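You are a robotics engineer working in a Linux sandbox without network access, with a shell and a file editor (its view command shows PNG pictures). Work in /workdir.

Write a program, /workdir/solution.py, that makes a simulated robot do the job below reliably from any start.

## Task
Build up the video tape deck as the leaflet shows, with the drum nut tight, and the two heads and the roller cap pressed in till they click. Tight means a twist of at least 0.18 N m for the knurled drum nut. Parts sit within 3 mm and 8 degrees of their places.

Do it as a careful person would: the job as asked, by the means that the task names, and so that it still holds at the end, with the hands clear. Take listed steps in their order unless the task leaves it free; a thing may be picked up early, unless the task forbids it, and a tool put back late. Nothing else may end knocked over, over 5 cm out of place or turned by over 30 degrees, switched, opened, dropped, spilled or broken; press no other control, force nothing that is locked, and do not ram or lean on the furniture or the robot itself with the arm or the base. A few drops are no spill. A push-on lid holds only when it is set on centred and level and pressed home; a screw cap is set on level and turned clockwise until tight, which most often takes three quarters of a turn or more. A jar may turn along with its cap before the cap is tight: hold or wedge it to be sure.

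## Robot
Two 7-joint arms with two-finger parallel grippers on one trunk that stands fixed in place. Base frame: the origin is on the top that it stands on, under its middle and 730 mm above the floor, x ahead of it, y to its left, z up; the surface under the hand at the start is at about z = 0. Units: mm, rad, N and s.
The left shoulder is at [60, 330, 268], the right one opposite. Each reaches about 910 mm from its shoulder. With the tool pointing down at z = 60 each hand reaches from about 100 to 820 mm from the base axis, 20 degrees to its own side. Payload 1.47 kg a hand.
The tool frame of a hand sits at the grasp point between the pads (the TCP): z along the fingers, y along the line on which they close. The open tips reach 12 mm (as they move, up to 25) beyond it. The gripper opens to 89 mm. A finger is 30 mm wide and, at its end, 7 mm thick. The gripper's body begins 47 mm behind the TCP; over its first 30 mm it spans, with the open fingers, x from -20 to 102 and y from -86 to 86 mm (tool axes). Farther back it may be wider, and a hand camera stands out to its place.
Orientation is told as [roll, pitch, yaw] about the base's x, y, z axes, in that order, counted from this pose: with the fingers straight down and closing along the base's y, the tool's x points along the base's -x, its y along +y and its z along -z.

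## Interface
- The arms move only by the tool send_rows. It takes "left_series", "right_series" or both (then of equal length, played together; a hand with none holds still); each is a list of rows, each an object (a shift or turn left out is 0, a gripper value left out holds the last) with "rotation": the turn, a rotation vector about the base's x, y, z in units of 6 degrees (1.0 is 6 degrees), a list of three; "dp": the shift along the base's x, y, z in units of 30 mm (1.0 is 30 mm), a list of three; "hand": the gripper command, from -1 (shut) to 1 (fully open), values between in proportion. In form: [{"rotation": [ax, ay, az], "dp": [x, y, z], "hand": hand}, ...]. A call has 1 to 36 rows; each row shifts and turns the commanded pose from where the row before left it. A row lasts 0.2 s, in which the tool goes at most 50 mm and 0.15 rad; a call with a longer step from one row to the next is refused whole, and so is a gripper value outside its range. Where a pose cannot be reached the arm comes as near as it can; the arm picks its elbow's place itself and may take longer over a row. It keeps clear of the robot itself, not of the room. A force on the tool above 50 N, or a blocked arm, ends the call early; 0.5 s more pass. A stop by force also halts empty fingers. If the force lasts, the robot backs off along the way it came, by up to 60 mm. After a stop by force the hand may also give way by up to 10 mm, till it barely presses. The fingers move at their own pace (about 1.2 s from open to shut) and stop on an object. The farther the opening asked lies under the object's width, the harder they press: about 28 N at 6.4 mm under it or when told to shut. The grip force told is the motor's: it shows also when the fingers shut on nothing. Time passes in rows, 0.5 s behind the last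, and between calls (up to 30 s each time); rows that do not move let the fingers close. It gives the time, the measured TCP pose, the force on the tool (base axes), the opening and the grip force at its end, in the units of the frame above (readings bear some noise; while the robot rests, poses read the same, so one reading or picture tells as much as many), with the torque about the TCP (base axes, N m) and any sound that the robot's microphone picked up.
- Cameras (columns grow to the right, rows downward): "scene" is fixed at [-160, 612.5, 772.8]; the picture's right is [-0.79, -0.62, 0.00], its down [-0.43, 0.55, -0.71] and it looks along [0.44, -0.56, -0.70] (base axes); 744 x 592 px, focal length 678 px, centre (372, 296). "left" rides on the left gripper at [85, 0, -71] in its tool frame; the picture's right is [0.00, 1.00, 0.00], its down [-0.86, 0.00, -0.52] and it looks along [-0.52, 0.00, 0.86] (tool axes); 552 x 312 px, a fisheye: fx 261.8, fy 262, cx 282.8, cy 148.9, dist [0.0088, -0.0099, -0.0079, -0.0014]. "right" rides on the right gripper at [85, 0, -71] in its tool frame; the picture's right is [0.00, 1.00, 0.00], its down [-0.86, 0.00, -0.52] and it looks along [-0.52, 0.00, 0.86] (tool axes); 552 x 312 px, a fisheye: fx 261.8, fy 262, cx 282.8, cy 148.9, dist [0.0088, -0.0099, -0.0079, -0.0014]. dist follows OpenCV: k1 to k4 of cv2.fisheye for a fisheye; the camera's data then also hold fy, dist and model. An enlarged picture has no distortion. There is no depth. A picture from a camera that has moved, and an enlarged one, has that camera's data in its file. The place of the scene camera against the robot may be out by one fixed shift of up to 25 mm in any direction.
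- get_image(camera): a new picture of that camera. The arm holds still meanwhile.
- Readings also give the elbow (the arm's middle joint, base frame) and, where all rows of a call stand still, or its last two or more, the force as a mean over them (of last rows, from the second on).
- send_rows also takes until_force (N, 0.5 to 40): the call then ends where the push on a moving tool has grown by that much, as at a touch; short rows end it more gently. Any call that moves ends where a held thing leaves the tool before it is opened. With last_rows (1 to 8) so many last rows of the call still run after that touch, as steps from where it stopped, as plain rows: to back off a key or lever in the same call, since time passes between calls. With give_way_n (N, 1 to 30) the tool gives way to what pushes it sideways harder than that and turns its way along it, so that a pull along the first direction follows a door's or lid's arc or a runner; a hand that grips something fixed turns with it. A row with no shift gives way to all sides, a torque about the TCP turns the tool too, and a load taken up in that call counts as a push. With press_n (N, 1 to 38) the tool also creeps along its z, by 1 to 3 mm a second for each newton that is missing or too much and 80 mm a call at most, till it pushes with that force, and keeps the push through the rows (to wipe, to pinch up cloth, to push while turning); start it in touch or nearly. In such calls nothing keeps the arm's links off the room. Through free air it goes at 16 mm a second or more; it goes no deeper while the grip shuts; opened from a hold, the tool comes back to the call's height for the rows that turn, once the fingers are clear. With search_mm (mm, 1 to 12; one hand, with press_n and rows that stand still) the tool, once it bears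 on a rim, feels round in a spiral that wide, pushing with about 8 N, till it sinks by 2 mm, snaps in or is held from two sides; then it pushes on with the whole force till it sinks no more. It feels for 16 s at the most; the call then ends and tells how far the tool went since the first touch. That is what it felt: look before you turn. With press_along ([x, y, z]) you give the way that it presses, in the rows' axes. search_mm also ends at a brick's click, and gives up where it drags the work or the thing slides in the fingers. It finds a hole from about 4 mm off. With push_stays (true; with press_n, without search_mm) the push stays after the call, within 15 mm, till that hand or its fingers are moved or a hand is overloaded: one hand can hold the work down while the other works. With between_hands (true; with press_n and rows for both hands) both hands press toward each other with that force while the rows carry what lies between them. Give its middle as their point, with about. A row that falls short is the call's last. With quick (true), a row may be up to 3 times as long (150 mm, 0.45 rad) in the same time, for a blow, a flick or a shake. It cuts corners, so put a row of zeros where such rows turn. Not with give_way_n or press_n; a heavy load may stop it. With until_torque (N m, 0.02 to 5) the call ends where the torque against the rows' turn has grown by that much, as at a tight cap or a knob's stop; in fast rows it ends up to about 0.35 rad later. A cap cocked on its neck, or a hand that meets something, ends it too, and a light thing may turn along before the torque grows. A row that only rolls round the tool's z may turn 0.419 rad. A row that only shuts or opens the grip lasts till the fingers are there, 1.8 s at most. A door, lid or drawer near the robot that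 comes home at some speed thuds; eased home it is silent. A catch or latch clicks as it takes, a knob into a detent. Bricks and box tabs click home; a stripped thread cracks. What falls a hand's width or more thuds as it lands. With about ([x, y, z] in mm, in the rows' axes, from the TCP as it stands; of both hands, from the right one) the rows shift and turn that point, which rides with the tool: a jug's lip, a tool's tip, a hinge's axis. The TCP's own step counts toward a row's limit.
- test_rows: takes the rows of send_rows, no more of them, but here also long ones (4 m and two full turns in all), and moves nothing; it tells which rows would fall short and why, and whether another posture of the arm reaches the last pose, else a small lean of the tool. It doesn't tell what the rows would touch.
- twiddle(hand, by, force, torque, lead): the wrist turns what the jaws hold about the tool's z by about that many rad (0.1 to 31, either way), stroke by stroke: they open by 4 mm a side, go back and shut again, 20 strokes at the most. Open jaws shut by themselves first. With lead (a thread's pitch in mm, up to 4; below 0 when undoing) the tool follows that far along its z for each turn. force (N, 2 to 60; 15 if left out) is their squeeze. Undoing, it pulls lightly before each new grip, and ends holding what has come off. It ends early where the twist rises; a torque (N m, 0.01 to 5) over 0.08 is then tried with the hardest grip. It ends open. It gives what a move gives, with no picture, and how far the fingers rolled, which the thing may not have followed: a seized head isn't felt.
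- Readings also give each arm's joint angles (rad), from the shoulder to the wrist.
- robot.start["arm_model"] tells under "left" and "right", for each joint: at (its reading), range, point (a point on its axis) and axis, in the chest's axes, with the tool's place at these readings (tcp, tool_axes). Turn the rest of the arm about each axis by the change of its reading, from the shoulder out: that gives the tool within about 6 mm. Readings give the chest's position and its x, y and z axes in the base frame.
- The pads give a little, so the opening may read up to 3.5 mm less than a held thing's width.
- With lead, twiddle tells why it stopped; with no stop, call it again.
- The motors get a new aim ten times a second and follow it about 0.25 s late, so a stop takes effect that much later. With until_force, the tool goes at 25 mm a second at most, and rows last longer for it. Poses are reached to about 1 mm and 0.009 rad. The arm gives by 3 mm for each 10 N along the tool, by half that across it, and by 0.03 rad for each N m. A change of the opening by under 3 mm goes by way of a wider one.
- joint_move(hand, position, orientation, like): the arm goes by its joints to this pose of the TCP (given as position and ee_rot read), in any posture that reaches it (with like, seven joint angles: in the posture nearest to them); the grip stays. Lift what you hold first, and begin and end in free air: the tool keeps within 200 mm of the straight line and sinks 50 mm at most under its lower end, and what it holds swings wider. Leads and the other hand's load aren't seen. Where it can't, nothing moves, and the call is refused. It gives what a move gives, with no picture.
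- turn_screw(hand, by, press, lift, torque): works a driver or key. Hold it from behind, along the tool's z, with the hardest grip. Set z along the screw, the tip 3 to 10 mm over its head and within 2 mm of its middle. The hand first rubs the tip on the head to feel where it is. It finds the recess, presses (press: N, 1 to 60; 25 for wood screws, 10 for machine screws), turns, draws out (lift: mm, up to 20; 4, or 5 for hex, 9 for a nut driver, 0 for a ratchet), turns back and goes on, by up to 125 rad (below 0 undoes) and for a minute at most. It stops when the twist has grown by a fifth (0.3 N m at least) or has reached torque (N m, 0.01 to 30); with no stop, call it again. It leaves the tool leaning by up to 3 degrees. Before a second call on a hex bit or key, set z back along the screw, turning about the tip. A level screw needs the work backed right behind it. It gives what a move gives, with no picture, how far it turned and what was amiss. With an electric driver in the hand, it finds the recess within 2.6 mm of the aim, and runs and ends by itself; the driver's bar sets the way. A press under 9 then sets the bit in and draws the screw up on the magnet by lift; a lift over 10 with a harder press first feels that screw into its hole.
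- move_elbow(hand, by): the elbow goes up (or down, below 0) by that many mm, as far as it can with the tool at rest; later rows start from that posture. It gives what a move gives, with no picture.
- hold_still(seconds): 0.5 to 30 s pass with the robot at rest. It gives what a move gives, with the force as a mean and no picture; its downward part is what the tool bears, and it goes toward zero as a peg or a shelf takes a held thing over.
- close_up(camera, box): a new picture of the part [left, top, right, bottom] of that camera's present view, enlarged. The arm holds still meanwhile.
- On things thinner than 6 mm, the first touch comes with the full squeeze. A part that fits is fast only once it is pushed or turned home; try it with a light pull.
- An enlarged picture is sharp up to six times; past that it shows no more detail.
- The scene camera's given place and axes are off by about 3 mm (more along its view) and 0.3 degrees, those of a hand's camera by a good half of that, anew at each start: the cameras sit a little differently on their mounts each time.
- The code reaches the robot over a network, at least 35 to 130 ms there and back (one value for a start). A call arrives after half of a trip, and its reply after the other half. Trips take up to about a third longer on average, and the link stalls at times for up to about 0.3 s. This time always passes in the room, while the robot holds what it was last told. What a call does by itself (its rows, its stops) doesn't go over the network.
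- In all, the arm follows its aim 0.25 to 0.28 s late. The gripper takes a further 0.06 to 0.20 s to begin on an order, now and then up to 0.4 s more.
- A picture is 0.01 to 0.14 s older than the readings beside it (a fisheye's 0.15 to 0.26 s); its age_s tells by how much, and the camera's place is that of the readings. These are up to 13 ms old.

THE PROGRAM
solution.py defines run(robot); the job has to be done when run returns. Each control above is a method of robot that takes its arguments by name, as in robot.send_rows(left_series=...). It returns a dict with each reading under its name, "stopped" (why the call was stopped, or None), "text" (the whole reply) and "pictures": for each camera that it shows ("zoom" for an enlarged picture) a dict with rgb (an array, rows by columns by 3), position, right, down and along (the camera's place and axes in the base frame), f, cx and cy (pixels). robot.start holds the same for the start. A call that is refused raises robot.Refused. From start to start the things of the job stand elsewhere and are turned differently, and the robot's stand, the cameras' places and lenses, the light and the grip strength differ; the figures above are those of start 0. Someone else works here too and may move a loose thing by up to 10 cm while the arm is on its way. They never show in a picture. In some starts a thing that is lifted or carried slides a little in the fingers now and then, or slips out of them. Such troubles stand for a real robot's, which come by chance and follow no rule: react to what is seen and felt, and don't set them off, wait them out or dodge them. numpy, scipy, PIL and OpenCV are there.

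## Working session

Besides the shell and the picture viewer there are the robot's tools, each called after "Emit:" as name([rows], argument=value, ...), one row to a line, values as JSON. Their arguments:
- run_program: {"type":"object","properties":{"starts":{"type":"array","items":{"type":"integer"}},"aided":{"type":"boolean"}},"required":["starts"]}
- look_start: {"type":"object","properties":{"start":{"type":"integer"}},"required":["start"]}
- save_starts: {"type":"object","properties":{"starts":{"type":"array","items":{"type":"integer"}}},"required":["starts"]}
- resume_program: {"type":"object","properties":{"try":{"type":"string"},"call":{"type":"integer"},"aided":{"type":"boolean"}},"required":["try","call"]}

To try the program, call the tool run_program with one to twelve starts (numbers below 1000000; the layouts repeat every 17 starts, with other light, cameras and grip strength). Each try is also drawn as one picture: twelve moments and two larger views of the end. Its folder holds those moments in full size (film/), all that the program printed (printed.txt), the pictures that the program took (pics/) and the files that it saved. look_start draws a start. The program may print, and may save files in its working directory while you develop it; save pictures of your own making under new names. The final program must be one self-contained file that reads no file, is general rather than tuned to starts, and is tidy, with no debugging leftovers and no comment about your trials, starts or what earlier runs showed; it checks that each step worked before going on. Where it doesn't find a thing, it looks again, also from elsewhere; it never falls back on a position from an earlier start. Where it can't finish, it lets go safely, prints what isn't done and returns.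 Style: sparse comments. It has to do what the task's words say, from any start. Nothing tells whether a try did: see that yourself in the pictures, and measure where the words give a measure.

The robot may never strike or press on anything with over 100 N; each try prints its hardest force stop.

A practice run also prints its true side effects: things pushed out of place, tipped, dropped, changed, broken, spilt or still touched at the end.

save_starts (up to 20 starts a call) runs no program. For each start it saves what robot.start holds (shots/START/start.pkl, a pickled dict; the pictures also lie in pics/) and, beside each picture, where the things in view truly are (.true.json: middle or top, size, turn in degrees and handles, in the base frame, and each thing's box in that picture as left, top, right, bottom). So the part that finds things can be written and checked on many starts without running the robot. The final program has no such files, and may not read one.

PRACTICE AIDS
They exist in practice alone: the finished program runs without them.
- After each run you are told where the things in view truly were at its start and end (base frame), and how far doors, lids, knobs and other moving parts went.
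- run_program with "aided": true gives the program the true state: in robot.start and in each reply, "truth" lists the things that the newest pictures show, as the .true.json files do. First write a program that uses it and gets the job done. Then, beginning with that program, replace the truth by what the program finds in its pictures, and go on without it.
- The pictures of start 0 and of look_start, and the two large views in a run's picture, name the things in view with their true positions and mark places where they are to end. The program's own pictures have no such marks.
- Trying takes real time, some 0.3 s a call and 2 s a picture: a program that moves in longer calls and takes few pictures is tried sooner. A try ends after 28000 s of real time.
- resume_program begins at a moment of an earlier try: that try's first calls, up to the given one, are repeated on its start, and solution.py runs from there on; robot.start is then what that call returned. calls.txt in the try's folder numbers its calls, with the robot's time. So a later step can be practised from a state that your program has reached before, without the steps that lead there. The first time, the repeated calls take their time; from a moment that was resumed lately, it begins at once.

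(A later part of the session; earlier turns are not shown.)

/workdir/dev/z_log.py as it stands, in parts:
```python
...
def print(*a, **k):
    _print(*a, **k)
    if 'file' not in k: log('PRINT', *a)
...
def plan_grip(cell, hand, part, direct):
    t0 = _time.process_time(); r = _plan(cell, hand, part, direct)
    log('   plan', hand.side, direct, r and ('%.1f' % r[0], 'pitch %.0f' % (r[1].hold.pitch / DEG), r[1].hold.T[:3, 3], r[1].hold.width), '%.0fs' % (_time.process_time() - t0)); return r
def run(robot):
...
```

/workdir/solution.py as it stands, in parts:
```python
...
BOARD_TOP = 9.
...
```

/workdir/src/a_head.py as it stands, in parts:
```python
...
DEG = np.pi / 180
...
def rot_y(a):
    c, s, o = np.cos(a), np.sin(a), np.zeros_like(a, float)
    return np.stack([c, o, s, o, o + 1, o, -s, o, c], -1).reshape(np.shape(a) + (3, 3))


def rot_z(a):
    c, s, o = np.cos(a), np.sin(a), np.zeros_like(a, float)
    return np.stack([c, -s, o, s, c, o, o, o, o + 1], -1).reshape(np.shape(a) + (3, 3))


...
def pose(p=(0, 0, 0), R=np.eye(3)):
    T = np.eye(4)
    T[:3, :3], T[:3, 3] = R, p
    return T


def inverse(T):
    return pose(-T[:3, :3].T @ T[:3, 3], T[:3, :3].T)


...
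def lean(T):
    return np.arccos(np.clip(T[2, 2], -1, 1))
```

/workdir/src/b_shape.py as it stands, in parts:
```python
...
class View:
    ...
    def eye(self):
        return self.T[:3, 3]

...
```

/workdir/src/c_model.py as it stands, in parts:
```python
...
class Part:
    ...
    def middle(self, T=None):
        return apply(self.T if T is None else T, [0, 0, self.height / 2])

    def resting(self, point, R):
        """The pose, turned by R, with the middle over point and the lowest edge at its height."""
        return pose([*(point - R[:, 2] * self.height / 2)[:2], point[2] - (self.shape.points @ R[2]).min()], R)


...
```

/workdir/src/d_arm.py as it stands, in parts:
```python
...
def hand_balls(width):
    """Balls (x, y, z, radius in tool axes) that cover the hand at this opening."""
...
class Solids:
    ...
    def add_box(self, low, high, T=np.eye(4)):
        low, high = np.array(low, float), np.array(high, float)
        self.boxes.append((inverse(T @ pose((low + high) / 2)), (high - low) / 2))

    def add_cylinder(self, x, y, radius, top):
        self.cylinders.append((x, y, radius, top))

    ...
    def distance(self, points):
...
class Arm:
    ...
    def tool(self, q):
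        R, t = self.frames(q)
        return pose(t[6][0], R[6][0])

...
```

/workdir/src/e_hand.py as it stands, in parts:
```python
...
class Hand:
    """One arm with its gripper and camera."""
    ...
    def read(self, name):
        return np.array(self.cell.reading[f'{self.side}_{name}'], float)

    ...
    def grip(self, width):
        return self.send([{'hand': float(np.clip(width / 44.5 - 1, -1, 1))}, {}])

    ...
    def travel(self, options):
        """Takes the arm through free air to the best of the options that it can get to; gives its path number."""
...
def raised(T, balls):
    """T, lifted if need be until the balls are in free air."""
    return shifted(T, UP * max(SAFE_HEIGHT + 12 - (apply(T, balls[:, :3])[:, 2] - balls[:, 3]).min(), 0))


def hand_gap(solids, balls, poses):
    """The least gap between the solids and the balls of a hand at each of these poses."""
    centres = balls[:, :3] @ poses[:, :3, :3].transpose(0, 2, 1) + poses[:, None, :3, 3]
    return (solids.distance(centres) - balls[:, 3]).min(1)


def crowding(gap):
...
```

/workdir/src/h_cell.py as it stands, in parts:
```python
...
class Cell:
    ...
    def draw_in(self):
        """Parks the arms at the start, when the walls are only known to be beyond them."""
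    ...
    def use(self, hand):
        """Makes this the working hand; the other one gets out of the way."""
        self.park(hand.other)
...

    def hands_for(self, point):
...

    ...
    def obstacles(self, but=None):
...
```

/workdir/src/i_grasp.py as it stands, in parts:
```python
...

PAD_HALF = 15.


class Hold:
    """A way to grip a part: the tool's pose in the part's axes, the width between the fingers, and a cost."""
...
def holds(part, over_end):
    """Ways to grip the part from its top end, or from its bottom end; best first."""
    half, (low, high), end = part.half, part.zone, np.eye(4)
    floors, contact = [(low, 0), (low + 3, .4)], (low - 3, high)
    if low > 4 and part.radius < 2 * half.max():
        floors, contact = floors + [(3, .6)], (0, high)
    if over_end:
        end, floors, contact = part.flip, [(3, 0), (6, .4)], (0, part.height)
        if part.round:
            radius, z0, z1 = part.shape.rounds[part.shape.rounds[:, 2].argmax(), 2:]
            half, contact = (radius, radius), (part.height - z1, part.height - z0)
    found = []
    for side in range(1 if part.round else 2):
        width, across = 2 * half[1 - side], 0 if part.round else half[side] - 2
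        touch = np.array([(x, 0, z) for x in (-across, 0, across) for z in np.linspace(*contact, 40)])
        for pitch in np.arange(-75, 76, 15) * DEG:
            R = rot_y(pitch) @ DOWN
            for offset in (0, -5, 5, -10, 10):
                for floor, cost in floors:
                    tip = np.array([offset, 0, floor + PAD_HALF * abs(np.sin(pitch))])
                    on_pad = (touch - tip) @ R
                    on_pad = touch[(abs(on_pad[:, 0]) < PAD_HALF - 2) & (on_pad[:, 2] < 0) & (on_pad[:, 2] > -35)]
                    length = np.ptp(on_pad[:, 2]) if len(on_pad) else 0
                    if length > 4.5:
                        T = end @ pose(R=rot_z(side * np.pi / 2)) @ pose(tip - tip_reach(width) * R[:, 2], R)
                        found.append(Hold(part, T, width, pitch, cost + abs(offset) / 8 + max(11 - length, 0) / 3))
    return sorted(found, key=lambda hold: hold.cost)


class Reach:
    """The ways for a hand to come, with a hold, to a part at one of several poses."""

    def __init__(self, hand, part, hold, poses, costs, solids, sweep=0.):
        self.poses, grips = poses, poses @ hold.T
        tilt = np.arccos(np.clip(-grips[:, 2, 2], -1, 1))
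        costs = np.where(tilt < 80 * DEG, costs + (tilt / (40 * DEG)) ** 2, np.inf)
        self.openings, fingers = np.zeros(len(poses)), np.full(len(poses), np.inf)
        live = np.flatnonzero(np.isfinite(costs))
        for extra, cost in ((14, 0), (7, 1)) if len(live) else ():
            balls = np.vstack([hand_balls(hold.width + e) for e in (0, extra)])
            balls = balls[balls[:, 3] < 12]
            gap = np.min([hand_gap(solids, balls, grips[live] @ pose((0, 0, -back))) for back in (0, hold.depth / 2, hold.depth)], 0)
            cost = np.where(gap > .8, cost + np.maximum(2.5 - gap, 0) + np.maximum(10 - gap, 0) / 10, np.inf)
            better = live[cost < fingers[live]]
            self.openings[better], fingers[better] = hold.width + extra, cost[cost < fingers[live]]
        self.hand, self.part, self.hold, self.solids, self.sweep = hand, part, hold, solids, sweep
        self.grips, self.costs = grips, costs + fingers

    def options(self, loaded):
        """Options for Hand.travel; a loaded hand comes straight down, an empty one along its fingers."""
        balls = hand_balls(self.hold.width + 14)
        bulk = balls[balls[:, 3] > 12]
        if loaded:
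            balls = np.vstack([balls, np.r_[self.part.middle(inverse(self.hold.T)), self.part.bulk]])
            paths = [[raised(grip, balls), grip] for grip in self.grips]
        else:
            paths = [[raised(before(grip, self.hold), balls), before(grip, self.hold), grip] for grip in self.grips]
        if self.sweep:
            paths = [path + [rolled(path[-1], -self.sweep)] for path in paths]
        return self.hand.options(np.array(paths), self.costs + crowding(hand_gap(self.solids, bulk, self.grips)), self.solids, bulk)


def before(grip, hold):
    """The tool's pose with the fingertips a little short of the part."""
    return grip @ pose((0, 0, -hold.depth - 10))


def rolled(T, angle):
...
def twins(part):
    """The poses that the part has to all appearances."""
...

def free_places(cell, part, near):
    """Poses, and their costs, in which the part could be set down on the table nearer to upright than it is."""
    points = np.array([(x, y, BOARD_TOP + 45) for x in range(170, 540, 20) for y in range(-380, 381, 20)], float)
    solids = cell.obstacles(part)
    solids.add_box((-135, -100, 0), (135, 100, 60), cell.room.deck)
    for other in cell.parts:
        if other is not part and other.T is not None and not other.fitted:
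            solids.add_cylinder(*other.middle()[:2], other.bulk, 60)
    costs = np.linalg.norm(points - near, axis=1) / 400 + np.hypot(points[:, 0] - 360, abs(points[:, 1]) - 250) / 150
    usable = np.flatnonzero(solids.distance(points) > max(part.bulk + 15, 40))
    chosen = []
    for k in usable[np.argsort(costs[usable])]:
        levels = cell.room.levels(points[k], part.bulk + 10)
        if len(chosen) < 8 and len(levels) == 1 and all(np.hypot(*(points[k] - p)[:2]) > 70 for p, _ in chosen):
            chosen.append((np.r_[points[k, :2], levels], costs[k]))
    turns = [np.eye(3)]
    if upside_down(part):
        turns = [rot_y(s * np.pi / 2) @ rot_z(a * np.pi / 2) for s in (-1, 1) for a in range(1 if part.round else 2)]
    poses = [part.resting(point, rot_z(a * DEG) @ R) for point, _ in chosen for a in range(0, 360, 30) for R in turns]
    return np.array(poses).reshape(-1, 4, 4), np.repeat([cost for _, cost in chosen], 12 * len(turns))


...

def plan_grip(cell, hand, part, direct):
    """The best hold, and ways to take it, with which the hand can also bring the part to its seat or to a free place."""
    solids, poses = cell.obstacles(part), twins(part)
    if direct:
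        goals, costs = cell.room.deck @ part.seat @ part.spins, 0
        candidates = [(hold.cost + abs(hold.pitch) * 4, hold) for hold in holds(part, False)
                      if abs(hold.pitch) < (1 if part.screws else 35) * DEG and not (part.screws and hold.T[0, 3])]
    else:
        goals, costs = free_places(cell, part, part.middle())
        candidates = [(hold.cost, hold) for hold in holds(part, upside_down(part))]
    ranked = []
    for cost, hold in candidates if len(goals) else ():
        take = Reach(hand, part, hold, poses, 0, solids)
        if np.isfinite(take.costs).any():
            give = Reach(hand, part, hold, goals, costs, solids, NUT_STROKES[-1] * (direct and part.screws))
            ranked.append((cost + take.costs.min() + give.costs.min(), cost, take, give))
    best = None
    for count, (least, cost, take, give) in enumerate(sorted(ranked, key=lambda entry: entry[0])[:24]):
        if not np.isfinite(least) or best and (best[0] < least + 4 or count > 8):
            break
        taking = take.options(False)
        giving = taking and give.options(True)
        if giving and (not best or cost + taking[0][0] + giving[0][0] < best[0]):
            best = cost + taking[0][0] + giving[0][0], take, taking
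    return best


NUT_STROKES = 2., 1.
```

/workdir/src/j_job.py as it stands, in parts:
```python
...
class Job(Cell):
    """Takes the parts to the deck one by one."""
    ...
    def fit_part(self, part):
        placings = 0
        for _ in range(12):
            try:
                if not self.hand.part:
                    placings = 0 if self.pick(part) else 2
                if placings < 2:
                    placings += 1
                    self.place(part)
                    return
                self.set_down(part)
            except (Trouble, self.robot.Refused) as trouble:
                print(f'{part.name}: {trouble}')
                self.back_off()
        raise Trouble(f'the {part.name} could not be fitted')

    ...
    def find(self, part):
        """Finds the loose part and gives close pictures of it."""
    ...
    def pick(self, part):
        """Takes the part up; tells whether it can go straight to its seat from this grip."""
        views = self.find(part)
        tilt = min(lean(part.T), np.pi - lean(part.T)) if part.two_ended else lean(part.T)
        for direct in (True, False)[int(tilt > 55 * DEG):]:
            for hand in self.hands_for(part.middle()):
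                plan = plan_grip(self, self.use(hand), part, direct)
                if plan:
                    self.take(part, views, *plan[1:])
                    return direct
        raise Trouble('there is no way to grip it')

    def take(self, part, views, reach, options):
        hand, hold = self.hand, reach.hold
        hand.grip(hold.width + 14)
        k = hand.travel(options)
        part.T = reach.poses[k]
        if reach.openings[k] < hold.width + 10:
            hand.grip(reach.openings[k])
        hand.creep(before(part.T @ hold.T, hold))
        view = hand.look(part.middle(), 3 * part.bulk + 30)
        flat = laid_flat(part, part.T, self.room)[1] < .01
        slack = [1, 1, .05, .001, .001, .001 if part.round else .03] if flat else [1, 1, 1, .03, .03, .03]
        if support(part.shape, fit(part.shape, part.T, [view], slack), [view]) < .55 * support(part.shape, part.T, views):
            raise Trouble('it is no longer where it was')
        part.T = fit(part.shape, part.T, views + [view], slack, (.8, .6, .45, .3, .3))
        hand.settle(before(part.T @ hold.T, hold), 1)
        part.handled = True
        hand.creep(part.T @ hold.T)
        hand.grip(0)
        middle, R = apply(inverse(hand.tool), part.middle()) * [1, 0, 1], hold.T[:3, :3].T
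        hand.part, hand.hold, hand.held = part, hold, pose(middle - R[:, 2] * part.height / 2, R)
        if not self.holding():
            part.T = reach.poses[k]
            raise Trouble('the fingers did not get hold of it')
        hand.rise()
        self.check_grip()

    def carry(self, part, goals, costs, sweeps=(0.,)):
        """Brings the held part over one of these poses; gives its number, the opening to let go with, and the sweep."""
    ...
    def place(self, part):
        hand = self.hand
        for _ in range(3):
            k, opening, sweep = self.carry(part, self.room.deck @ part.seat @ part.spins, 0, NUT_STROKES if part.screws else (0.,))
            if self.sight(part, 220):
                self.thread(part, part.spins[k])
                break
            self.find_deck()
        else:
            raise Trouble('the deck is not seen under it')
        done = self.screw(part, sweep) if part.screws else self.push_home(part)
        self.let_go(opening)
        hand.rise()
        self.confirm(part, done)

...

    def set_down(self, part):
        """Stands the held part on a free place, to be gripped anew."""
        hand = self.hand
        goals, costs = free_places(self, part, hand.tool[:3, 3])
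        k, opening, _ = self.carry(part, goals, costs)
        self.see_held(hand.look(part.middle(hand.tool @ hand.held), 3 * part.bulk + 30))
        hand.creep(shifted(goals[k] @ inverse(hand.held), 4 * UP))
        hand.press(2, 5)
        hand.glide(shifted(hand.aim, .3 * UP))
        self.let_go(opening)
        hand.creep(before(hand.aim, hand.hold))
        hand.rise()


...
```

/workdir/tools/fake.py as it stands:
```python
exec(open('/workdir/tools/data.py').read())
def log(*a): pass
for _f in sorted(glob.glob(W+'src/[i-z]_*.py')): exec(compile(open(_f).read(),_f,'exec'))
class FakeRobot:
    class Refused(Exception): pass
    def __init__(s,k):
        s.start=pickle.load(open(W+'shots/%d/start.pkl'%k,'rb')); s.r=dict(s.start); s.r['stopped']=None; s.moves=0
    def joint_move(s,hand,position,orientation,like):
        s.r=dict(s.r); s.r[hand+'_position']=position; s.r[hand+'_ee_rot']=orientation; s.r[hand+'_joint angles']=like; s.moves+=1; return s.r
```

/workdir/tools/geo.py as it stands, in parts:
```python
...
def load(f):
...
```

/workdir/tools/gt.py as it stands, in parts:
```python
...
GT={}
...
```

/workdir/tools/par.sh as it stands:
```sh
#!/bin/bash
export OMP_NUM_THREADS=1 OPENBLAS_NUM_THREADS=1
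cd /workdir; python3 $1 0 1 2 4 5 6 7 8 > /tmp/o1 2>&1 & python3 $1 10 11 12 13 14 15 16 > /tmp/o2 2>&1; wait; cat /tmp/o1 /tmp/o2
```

```bash
cd /workdir; python3 - <<'EOF'
s=open('src/i_grasp.py').read()
s=s.replace("np.arange(-75, 76, 15) * DEG","np.arange(-90, 91, 15) * DEG")
a=s.index("class Reach:"); b=s.index("def before(")
s=s[:a]+'''class Reach:
    """The ways for a hand to come, with a hold, to a part at one of several poses."""

    def __init__(self, hand, part, hold, poses, costs, solids, sweep=0.):
        self.hand, self.part, self.hold, self.solids, self.sweep = hand, part, hold, solids, sweep
        self.poses, self.grips = poses, poses @ hold.T
        self.open = hand_balls(hold.width + WIDE)
        self.bulk = self.open[self.open[:, 3] > 12]
        tilt = np.arccos(np.clip(-self.grips[:, 2, 2], -1, 1))
        self.costs = np.where(tilt < 80 * DEG, costs + (tilt / (40 * DEG)) ** 2, np.inf)
        self.openings = np.zeros(len(poses))
        live = np.isfinite(self.costs)
        self.costs[live] += crowding(hand_gap(solids, self.bulk, self.grips[live]))
        live = np.isfinite(self.costs)
        wide, narrow = self.finger_cost(live, WIDE), self.finger_cost(live, NARROW) + 1
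        self.costs[live] += np.minimum(wide, narrow)
        self.openings[live] = hold.width + np.where(wide < narrow, WIDE, NARROW)

    def finger_cost(self, which, extra):
        balls = np.vstack([hand_balls(self.hold.width), hand_balls(self.hold.width + extra)])
        gap = np.min([hand_gap(self.solids, balls[balls[:, 3] < 12], self.grips[which] @ pose((0, 0, -back)))
                      for back in (0, self.hold.depth / 2, self.hold.depth)], 0)
        return np.where(gap > .8, np.maximum(2.5 - gap, 0) + np.maximum(10 - gap, 0) / 10, np.inf)

    def options(self, loaded):
        """Options for Hand.travel; a loaded hand comes straight down, an empty one along its fingers."""
        if loaded:
            balls = np.vstack([self.open, np.r_[self.part.middle(inverse(self.hold.T)), self.part.bulk]])
            paths = [[raised(grip, balls), grip] for grip in self.grips]
        else:
            paths = [[raised(before(grip, self.hold), self.open), before(grip, self.hold), grip] for grip in self.grips]
        if self.sweep:
            paths = [path + [rolled(path[-1], -self.sweep)] for path in paths]
        return self.hand.options(np.array(paths), self.costs, self.solids, self.bulk)


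'''+s[b:]
s=s.replace("PAD_HALF = 15.\n","PAD_HALF = 15.\nWIDE, NARROW = 14., 7.\nNUT_STROKES = 2., 1.\n")
a=s.index("def free_places(")
s=s[:a]+'''def free_places(cell, part, near, turns):
    """Poses, and their costs, in which the part could be set down on the table, turned in one of these ways."""
    points = np.array([(x, y, BOARD_TOP + 45) for x in range(170, 540, 20) for y in range(-380, 381, 20)], float)
    solids = cell.obstacles(part)
    solids.add_box((-135, -100, 0), (135, 100, 60), cell.room.deck)
    for other in cell.parts:
        if other is not part and other.T is not None and not other.fitted:
            solids.add_cylinder(*other.middle()[:2], other.bulk, 60)
    costs = np.linalg.norm(points - near, axis=1) / 400 + np.hypot(points[:, 0] - 380, abs(points[:, 1]) - 270) / 120
    usable = np.flatnonzero(solids.distance(points) > max(part.bulk + 15, 40))
    chosen = []
    for k in usable[np.argsort(costs[usable])]:
        levels = cell.room.levels(points[k], part.bulk + 10)
        if len(chosen) < 8 and len(levels) == 1 and all(np.hypot(*(points[k] - p)[:2]) > 70 for p, _ in chosen):
            chosen.append((np.r_[points[k, :2], levels], costs[k]))
    poses = [part.resting(point, rot_z(a * DEG) @ R) for point, _ in chosen for a in range(0, 360, 30) for R in turns]
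    return np.array(poses).reshape(-1, 4, 4), np.repeat([cost for _, cost in chosen], 12 * len(turns))


def errands(part):
    """What a grip can be for, best first: the seat, standing the part up, laying it down, or only moving it."""
    tilt = min(lean(part.T), np.pi - lean(part.T)) if part.two_ended else lean(part.T)
    return ['seat'] * int(tilt < 55 * DEG) + ['stand' if tilt < 115 * DEG else 'lay'] + ['move'] * int(tilt > 10 * DEG)


def goals_for(cell, part, errand, T):
    """Poses and costs for the end of an errand with the part, which is taken up at T."""
    if errand == 'seat':
        return cell.room.deck @ part.seat @ part.spins, 0
    turns = {'stand': [np.eye(3)], 'move': [T[:3, :3]],
             'lay': [rot_y(s * np.pi / 2) @ rot_z(a * np.pi / 2) for s in (-1, 1) for a in range(1 if part.round else 2)]}[errand]
    poses, costs = free_places(cell, part, part.middle(T), turns)
    if errand == 'move':
        costs = costs + 4 * abs(poses[:, 1, 2] + np.sign(poses[:, 1, 3]) * np.hypot(poses[:, 0, 2], poses[:, 1, 2])) / 2
    return poses, costs


def plan_grip(cell, hand, part, errand):
    """The cost of the best hold with which the hand can run the errand, its Reach for the part, and the options."""
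    solids, poses = cell.obstacles(part), twins(part)
    candidates = holds(part, errand == 'lay') + (holds(part, True) if errand == 'move' and not part.two_ended else [])
    if errand == 'seat':
        candidates = [hold for hold in candidates if abs(hold.pitch) < 35 * DEG and not (part.screws and hold.T[0, 3])]
    goals, costs = goals_for(cell, part, errand, part.T)
    ranked = []
    for hold in candidates if len(goals) else ():
        take = Reach(hand, part, hold, poses, 0, solids)
        if np.isfinite(take.costs).any():
            give = errand != 'move' and Reach(hand, part, hold, goals, costs, solids, NUT_STROKES[-1] * (errand == 'seat' and part.screws))
            cost = hold.cost + 4 * abs(hold.pitch) * (errand == 'seat')
            ranked.append((cost + take.costs.min() + (give and give.costs.min()), cost, take, give))
    best, tried = None, []
    for least, cost, take, give in sorted(ranked, key=lambda entry: entry[0]):
        if not np.isfinite(least) or best and best[0] < least + 3.5:
            break
        tried.append((take.hold.pitch, take.hold.width))
        if tried.count(tried[-1]) > 2:
            continue
        taking = take.options(False)
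        giving = taking and (give.options(True) if give else [[0]])
        if giving and (not best or cost + taking[0][0] + giving[0][0] < best[0]):
            best = cost + taking[0][0] + giving[0][0], take, taking
    return best
'''
open('src/i_grasp.py','w').write(s)

s=open('src/j_job.py').read()
s=s.replace('''        placings = 0
        for _ in range(12):
            try:
                if not self.hand.part:
                    placings = 0 if self.pick(part) else 2
                if placings < 2:
                    placings += 1
                    self.place(part)
                    return
                self.set_down(part)
''','''        errands_left = []
        for _ in range(14):
            try:
                if not self.hand.part:
                    errands_left = ['seat', 'seat']
                    errand = self.pick(part)
                    errands_left = errands_left if errand == 'seat' else [errand]
                errand = errands_left.pop() if errands_left else 'stand'
                if errand == 'seat':
                    return self.place(part)
                self.set_down(part, errand)
''')
s=s.replace('''        """Takes the part up; tells whether it can go straight to its seat from this grip."""
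        views = self.find(part)
        tilt = min(lean(part.T), np.pi - lean(part.T)) if part.two_ended else lean(part.T)
        for direct in (True, False)[int(tilt > 55 * DEG):]:
            for hand in self.hands_for(part.middle()):
                plan = plan_grip(self, self.use(hand), part, direct)
                if plan:
                    self.take(part, views, *plan[1:])
                    return direct
''','''        """Takes the part up, and tells the errand that this grip is good for."""
        views = self.find(part)
        for errand in errands(part):
            for hand in self.hands_for(part.middle()):
                plan = plan_grip(self, self.use(hand), part, errand)
                if plan:
                    self.take(part, views, *plan[1:])
                    return errand
''')
s=s.replace("hand.grip(hold.width + 14)","hand.grip(hold.width + WIDE)").replace("if reach.openings[k] < hold.width + 10:","if reach.openings[k] < hold.width + WIDE:")
s=s.replace('''    def set_down(self, part):
        """Stands the held part on a free place, to be gripped anew."""
        hand = self.hand
        goals, costs = free_places(self, part, hand.tool[:3, 3])
''','''    def set_down(self, part, errand):
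        """Puts the held part on a free place, to be gripped anew."""
        hand = self.hand
        goals, costs = goals_for(self, part, errand, hand.tool @ hand.held)
''')
s=s.replace("k, opening, sweep = self.carry(part, self.room.deck @ part.seat @ part.spins, 0, NUT","k, opening, sweep = self.carry(part, *goals_for(self, part, 'seat', None), NUT")
open('src/j_job.py','w').write(s)
s=open('dev/z_log.py').read()
s=s.replace("part, direct)","part, errand)").replace("hand.side, direct,","hand.side, errand,")
open('dev/z_log.py','w').write(s)
EOF
cat > tools/t_plan.py <<'EOF'
exec(open('/workdir/tools/fake.py').read())
for k in map(int,sys.argv[1:]):
    c=Job(FakeRobot(k)); c.draw_in(); t0=time.time()
    c.room.__dict__.update(pickle.load(open(W+'out/surv%d.pkl'%k,'rb'))[0]); line=[]
    for p,g in zip(c.parts,GT[k]['parts']): p.T=g['T']
    for h in c.hands: h.look=lambda *a: None
    for p in c.parts:
        s=''
        for rep in range(4):
            plan=None
            for errand in errands(p):
                for n,hand in enumerate(c.hands_for(p.middle())):
                    plan=plan_grip(c,c.use(hand),p,errand)
                    if plan: break
                if plan: break
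            if not plan: s+='FAIL:'+p.name; break
            hold=plan[1].hold; s+='%s%s%.0f%s'%('' if errand=='seat' else errand,'*'*n,plan[0],'p%.0f'%(hold.pitch/DEG) if abs(hold.pitch)>.01 else '')
            try:
                st='take'; i=hand.travel(plan[2]); p.T=plan[1].poses[i]; hand.part,hand.hold,hand.held=p,hold,inverse(hold.T); c.robot.r[hand.side+'_width']=hold.width
                st='give'; goals,costs=goals_for(c,p,errand,p.T)
                i,_,sw=c.carry(p,goals,costs,NUT_STROKES if p.screws and errand=='seat' else (0.,)); p.T=goals[i]
                if sw==1: s+='short'
            except Trouble as e: s+='(%s %s)'%(st,e)
            hand.part=None
            if errand=='seat': break
            s+='>'
        p.fitted=True; line.append(s)
    print(k,' '.join(line),c.robot.moves,'%.0fs'%(time.time()-t0),flush=True)
EOF
tools/par.sh tools/t_plan.py
```

```text
0 stand14p75>3 6p-15 6p-15 2 7 4 6p-15 4p-15 2 4 2 2 1 7p-15 65 36s
1 5p-15 2 2 3 stand16p75>5 5p-15 7 3 2 5p-15 13p30(take the right arm finds no free way) 4 1 3 71 31s
2 4 7p-15 2 2 5 4 4 2 4 6p-15 2 2 1 1 64 39s
4 7p-15 3 3 5p-15 4 3 6 3 3 6 1 4 1 6p-30 79 44s
5 4p-15 5p15 5p-15 2 5 move3p-90>stand10p-30>4 5 stand15p75>5 2 8p-15 2 12p-30 2 2 90 39s
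6 3 move3p75>stand10p75>3 1 2 5 4 4 3 3 4 2 2 4p-15 2 77 46s
7 5p-15 5p-15 3 5 3 3 8 4 5 10p-15 3 9p-15 1 2 76 32s
8 6p-15 3 3 2 6 3 9p15 3 4 3 3 3 2 4p-15 67 38s
10 3 3 3 6p-15 3 4 6p-15 3 5p-15 5 7p-15 2 1 1 69 33s
11 2 stand14p75>4 3 2 3 7p-15 3 3 6 7 2 4 3 3 72 41s
12 stand9p75>2 4 2 2 stand6p-15>3 stand11p-30>3 6 4 3p-15 5 2 2 2 3p15 87 64s
13 3p-15 5p-15 3 3 3 4 7 6 stand18p75>3 3 3 4 1 2 78 33s
14 5p-15 2 7p-15 3 3 4 4 2 2 3 2 4 3 1 81 28s
15 5 6p-15 4 2 stand7p-15>5 4 7 6p-15 4p-15 5 2 3 4 2 104 33s
16 4 2 2 2 stand11p-45>3 3 11p-15 4 2 3 6p-15 5 1 2 61 36s
```

```bash
cd /workdir && wc -l src/*.py dev/*.py && cat tools/build.sh && cat src/j_job.py
```

```text
    77 src/a_head.py
   263 src/b_shape.py
   110 src/c_model.py
   244 src/d_arm.py
   206 src/e_hand.py
   111 src/f_room.py
   140 src/g_find.py
   189 src/h_cell.py
   160 src/i_grasp.py
   302 src/j_job.py
    27 dev/base0.py
    51 dev/dev_explore.py
    71 dev/kin0.py
    79 dev/x_cell0.py
    35 dev/y_data.py
    27 dev/y_exp1.py
    19 dev/y_exp2.py
    90 dev/y_exp3.py
    68 dev/z_log.py
  2269 total
#!/bin/bash
# build.sh files... : sources + given dev files -> solution.py
cd /workdir; cat src/*.py "$@" > solution.py; python3 -m py_compile solution.py
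# ---------------------------------------------------------------- the job

NUDGES = (0, 0), (0, 0), (.8, 0), (-.8, 0), (0, .7), (0, -.7), (1.6, 0), (-1.6, 0)
NUT_PITCH, NUT_TORQUES = 1.25, (.27, .22, .2)


class Job(Cell):
    """Takes the parts to the deck one by one."""

    def build(self):
        self.draw_in()
        for part in self.parts:
            if not part.fitted:
                self.fit_part(part)

    def fit_part(self, part):
        errands_left = []
        for _ in range(14):
            try:
                if not self.hand.part:
                    errands_left = ['seat', 'seat']
                    errand = self.pick(part)
                    errands_left = errands_left if errand == 'seat' else [errand]
                errand = errands_left.pop() if errands_left else 'stand'
                if errand == 'seat':
                    return self.place(part)
                self.set_down(part, errand)
            except (Trouble, self.robot.Refused) as trouble:
                print(f'{part.name}: {trouble}')
                self.back_off()
        raise Trouble(f'the {part.name} could not be fitted')

    def holding(self):
        hand = self.hand
        if hand.part and abs(hand.width + 1.5 - hand.hold.width) > 4.5:
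            hand.part.T, hand.part = None, None
        return hand.part is not None

    def check_grip(self):
        if not self.holding():
            raise Trouble('it is not between the fingers')

    def back_off(self):
        """Gets the hand back into free air after a mishap, with its part if that comes along easily."""
        hand = self.hand
        self.command('hold_still', seconds=1.5)
        for attempt in range(3):
            if not self.holding() and hand.read('finger_force') > 5:
                hand.grip(min(hand.width + 10, 89))
            try:
                return hand.rise()
            except Trouble:
                if self.holding() and attempt:
                    self.let_go(hand.width + 10)

    def let_go(self, opening):
        hand = self.hand
        hand.part.T, hand.part = hand.tool @ hand.held, None
        hand.grip(opening)

    def find(self, part):
        """Finds the loose part and gives close pictures of it."""
        for attempt in range(5):
            if part.T is None:
                self.survey()
            if part.T is not None:
                for hand in self.hands_for(part.middle()):
                    try:
                        views = self.inspect(part) if self.use(hand) else []
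                    except Trouble:
                        continue
                    if views:
                        return views
                    break
        raise Trouble('it is not found')

    def pick(self, part):
        """Takes the part up, and tells the errand that this grip is good for."""
        views = self.find(part)
        for errand in errands(part):
            for hand in self.hands_for(part.middle()):
                plan = plan_grip(self, self.use(hand), part, errand)
                if plan:
                    self.take(part, views, *plan[1:])
                    return errand
        raise Trouble('there is no way to grip it')

    def take(self, part, views, reach, options):
        hand, hold = self.hand, reach.hold
        hand.grip(hold.width + WIDE)
        k = hand.travel(options)
        part.T = reach.poses[k]
        if reach.openings[k] < hold.width + WIDE:
            hand.grip(reach.openings[k])
        hand.creep(before(part.T @ hold.T, hold))
        view = hand.look(part.middle(), 3 * part.bulk + 30)
        flat = laid_flat(part, part.T, self.room)[1] < .01
        slack = [1, 1, .05, .001, .001, .001 if part.round else .03] if flat else [1, 1, 1, .03, .03, .03]
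        if support(part.shape, fit(part.shape, part.T, [view], slack), [view]) < .55 * support(part.shape, part.T, views):
            raise Trouble('it is no longer where it was')
        part.T = fit(part.shape, part.T, views + [view], slack, (.8, .6, .45, .3, .3))
        hand.settle(before(part.T @ hold.T, hold), 1)
        part.handled = True
        hand.creep(part.T @ hold.T)
        hand.grip(0)
        middle, R = apply(inverse(hand.tool), part.middle()) * [1, 0, 1], hold.T[:3, :3].T
        hand.part, hand.hold, hand.held = part, hold, pose(middle - R[:, 2] * part.height / 2, R)
        if not self.holding():
            part.T = reach.poses[k]
            raise Trouble('the fingers did not get hold of it')
        hand.rise()
        self.check_grip()

    def carry(self, part, goals, costs, sweeps=(0.,)):
        """Brings the held part over one of these poses; gives its number, the opening to let go with, and the sweep."""
        hand, solids = self.hand, self.obstacles(part)
        hold = Hold(part, inverse(hand.held), hand.hold.width, 0, 0)
        for sweep in sweeps:
            reach = Reach(hand, part, hold, goals, costs, solids, sweep)
            options = reach.options(True) if len(goals) else []
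            if options:
                k = hand.travel(options)
                self.check_grip()
                return k, reach.openings[k], sweep
        raise Trouble('there is no way to put it down as it is held')

    def see_held(self, view):
        """Corrects the part's pose in the hand; it may have slid along the pads."""
        hand = self.hand
        part, tool = hand.part, hand.tool
        stayed = fit(part.shape, tool @ hand.held, [view], [.15, .05, 2, .002, .02, .002], (1.5, 1.1, .8, .6, .45, .3, .3), tool[:3, :3])
        slides = np.array([(x, 0, z) for x in np.arange(-8, 8.1, .8) for z in np.arange(-8, 8.1, .8)]) @ tool[:3, :3].T
        found = []
        for pitch in np.arange(-24, 25, 6) * DEG:
            T = tool @ pose(R=rot_y(pitch)) @ hand.held
            T = shifted(T, part.middle(stayed) - part.middle(T))
            score = evidence(part, T, view, slides)[0]
            found.append((score.max(), shifted(T, slides[score.argmax()])))
        slid = [fit(part.shape, T, [view], [3, .05, 3, .002, .1, .002], axes=tool[:3, :3]) for _, T in sorted(found, key=lambda f: -f[0])[:3]]
        shares = [support(part.shape, T, [view]) * prior for T, prior in zip([stayed] + slid, (1, .85, .85, .85))]
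        log('   held', rel(hand.held, inverse(tool) @ stayed, 1), [rel(hand.held, inverse(tool) @ T, 1) for T in slid[:1]], np.array(shares))  # DEV
        if max(shares) < .2:
            raise Trouble('it is not seen in the hand')
        hand.held = inverse(tool) @ ([stayed] + slid)[np.argmax(shares)]
        view.covers.append((part.shape, tool @ hand.held))

    def see_deck(self, views):
        """Corrects the deck's pose, and tells whether the last picture bears it out."""
        views[-1].covers += [(p.shape, self.room.deck @ p.seat) for p in self.parts if p.fitted]
        deck = fit_flat(DECK, self.room.deck, views[-1:], (3, 2, 1.5, 1, .7, .5, .4, .3))
        log('   deck', rel(self.room.deck, deck), edge_support(DECK, deck, views[-1]))  # DEV
        if support(DECK, deck, views[-1:]) < .38:
            return False
        self.room.deck = deck
        return True

    def sight(self, part, size):
        """Looks at the held part and the deck under it."""
        hand = self.hand
        view = hand.look((apply(hand.tool @ hand.held, [0, 0, 0]) + apply(self.room.deck, part.seat[:3, 3])) / 2, size)
        self.check_grip()
        self.see_held(view)
        return self.see_deck([view])

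    def place(self, part):
        hand = self.hand
        for _ in range(3):
            k, opening, sweep = self.carry(part, *goals_for(self, part, 'seat', None), NUT_STROKES if part.screws else (0.,))
            if self.sight(part, 220):
                self.thread(part, part.spins[k])
                break
            self.find_deck()
        else:
            raise Trouble('the deck is not seen under it')
        done = self.screw(part, sweep) if part.screws else self.push_home(part)
        self.let_go(opening)
        hand.rise()
        self.confirm(part, done)

    def height(self, part):
        """How far the held part is above its seat."""
        return (self.hand.tool @ self.hand.held)[2, 3] - part.seat[2, 3]

    def thread(self, part, spin):
        """Lowers the held part onto its post or into its socket."""
        hand = self.hand

        def over(height):
            return shifted(self.room.deck @ part.seat @ spin @ inverse(hand.held), UP * height)

        for aside in NUDGES:
            hand.creep(over(part.entry + 6))
            if not self.sight(part, 140):
                raise Trouble('the deck is no longer seen under it')
            along = unit(np.cross(hand.tool[:3, 1], UP))
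            hand.settle(shifted(over(part.entry + 3), aside[0] * along + aside[1] * np.cross(UP, along)))
            hand.press(3, 8 + int(part.entry / 3))
            log('   in', aside, 'height %.1f of %.1f' % (self.height(part), part.entry), hand.tool[:2, 3] - over(0)[:2, 3])  # DEV
            self.check_grip()
            if self.height(part) < part.entry - 1.2:
                return
            hand.glide(shifted(hand.aim, 3 * UP))
        raise Trouble('it does not go on')

    def push_home(self, part):
        """Presses the held part down; tells whether it has clicked, if it should."""
        for force in (6, 10, 14, 18) if part.clicks else (4, 7):
            if not part.clicks and self.height(part) < 1:
                break
            clicked = self.hand.press(force)
            log('   push', force, 'height %.1f' % self.height(part), clicked)  # DEV
            if clicked:
                return True
        return not part.clicks

    def screw(self, part, sweep):
        """Runs the nut down, stroke by stroke, and tightens it."""
        hand = self.hand
        first, start = self.height(part), hand.aim[:3, :3]
        centre = apply(self.room.deck, part.seat[:3, 3]) - start @ hand.held[:3, 3]

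        def grip_anew(height):
            hand.grip(hand.hold.width + 8)
            hand.glide(pose(centre + UP * height, start), sweep=.14)
            hand.settle(pose(centre + UP * height, start), .7)
            hand.grip(0)
            if not self.holding():
                raise Trouble('the fingers lost the nut')

        hand.glide(shifted(hand.aim, .5 * UP))
        for stroke in range(int(10 * 2 * np.pi / sweep)):
            height = max(first - stroke * sweep / (2 * np.pi) * NUT_PITCH, 0)
            if stroke:
                grip_anew(height)
            lower = pose(centre + UP * max(height - sweep / (2 * np.pi) * NUT_PITCH, 0), start)
            if hand.glide(rolled(lower, -sweep), sweep=.07, until_torque=.1):
                log('   stop at stroke', stroke, 'height', height)  # DEV
                if height > 2.5:
                    continue
                for torque in NUT_TORQUES:
                    grip_anew(0)
                    stopped = hand.glide(rolled(hand.aim, -min(sweep, 1.2)), sweep=.035, until_torque=torque)
                    log('   tighten', torque, stopped, wrap(heading(hand.tool) - heading(pose(R=start))))  # DEV
                    if stopped:
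                        return True
        raise Trouble('it does not come tight')

    def seat_error(self, part):
        """Looks at the part on the deck: how far it is above its seat, or None if it is not seen there."""
        seat = self.room.deck @ part.seat
        view = self.hand.look(part.middle(seat), 140)
        slack = [.3, .3, 5, .02, .02, .03]
        poses = [fit(part.shape, shifted(seat, UP * z), [view], slack) for z in np.arange(0, part.entry + 1, 3.5)]
        scores = [evidence(part, T, view) for T in poses]
        T = max(poses, key=lambda T: evidence(part, T, view)[0][0] * support(part.shape, T, [view]))
        score, most = evidence(part, T, view)
        log('   seat', rel(seat, T), 'share %.2f edges %.2f' % (score[0] / most, support(part.shape, T, [view])))  # DEV
        return T[2, 3] - seat[2, 3] if support(part.shape, T, [view]) > .25 and score[0] > .3 * most else None

    def confirm(self, part, done):
        """Checks that the part sits home, and presses it with the fingertips if it doesn't."""
        hand = self.hand
        for attempt in range(3):
            error = self.seat_error(part)
            if error is None:
                raise Trouble('it is not seen on its seat')
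            if error < 1.5 and (done or attempt == 2 and not part.screws):
                part.fitted = True
                return
            top = apply(self.room.deck @ part.seat, [0, 0, part.height + error])
            hand.grip(0)
            hand.creep(pose(top + UP * (tip_reach(0) + 4), align(hand.aim[:3, 2], -UP) @ hand.aim[:3, :3]))
            hand.press(3, 8)
            done |= any(hand.press(force) for force in ((10, 16, 24, 32) if part.clicks else (6, 10)))
            hand.glide(shifted(hand.aim, 5 * UP))
            hand.grip(60)
            hand.rise()
        raise Trouble('it does not sit home')

    def set_down(self, part, errand):
        """Puts the held part on a free place, to be gripped anew."""
        hand = self.hand
        goals, costs = goals_for(self, part, errand, hand.tool @ hand.held)
        k, opening, _ = self.carry(part, goals, costs)
        self.see_held(hand.look(part.middle(hand.tool @ hand.held), 3 * part.bulk + 30))
        hand.creep(shifted(goals[k] @ inverse(hand.held), 4 * UP))
        hand.press(2, 5)
        hand.glide(shifted(hand.aim, .3 * UP))
        self.let_go(opening)
        hand.creep(before(hand.aim, hand.hold))
        hand.rise()


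def run(robot):
    job = Job(robot)
    try:
        job.build()
    except (Trouble, robot.Refused) as trouble:
        print(trouble)
    job.park_both()
    missing = [part.name for part in job.parts if not part.fitted]
    print('not done: ' + ', '.join(missing) if missing else 'the deck is built')
```

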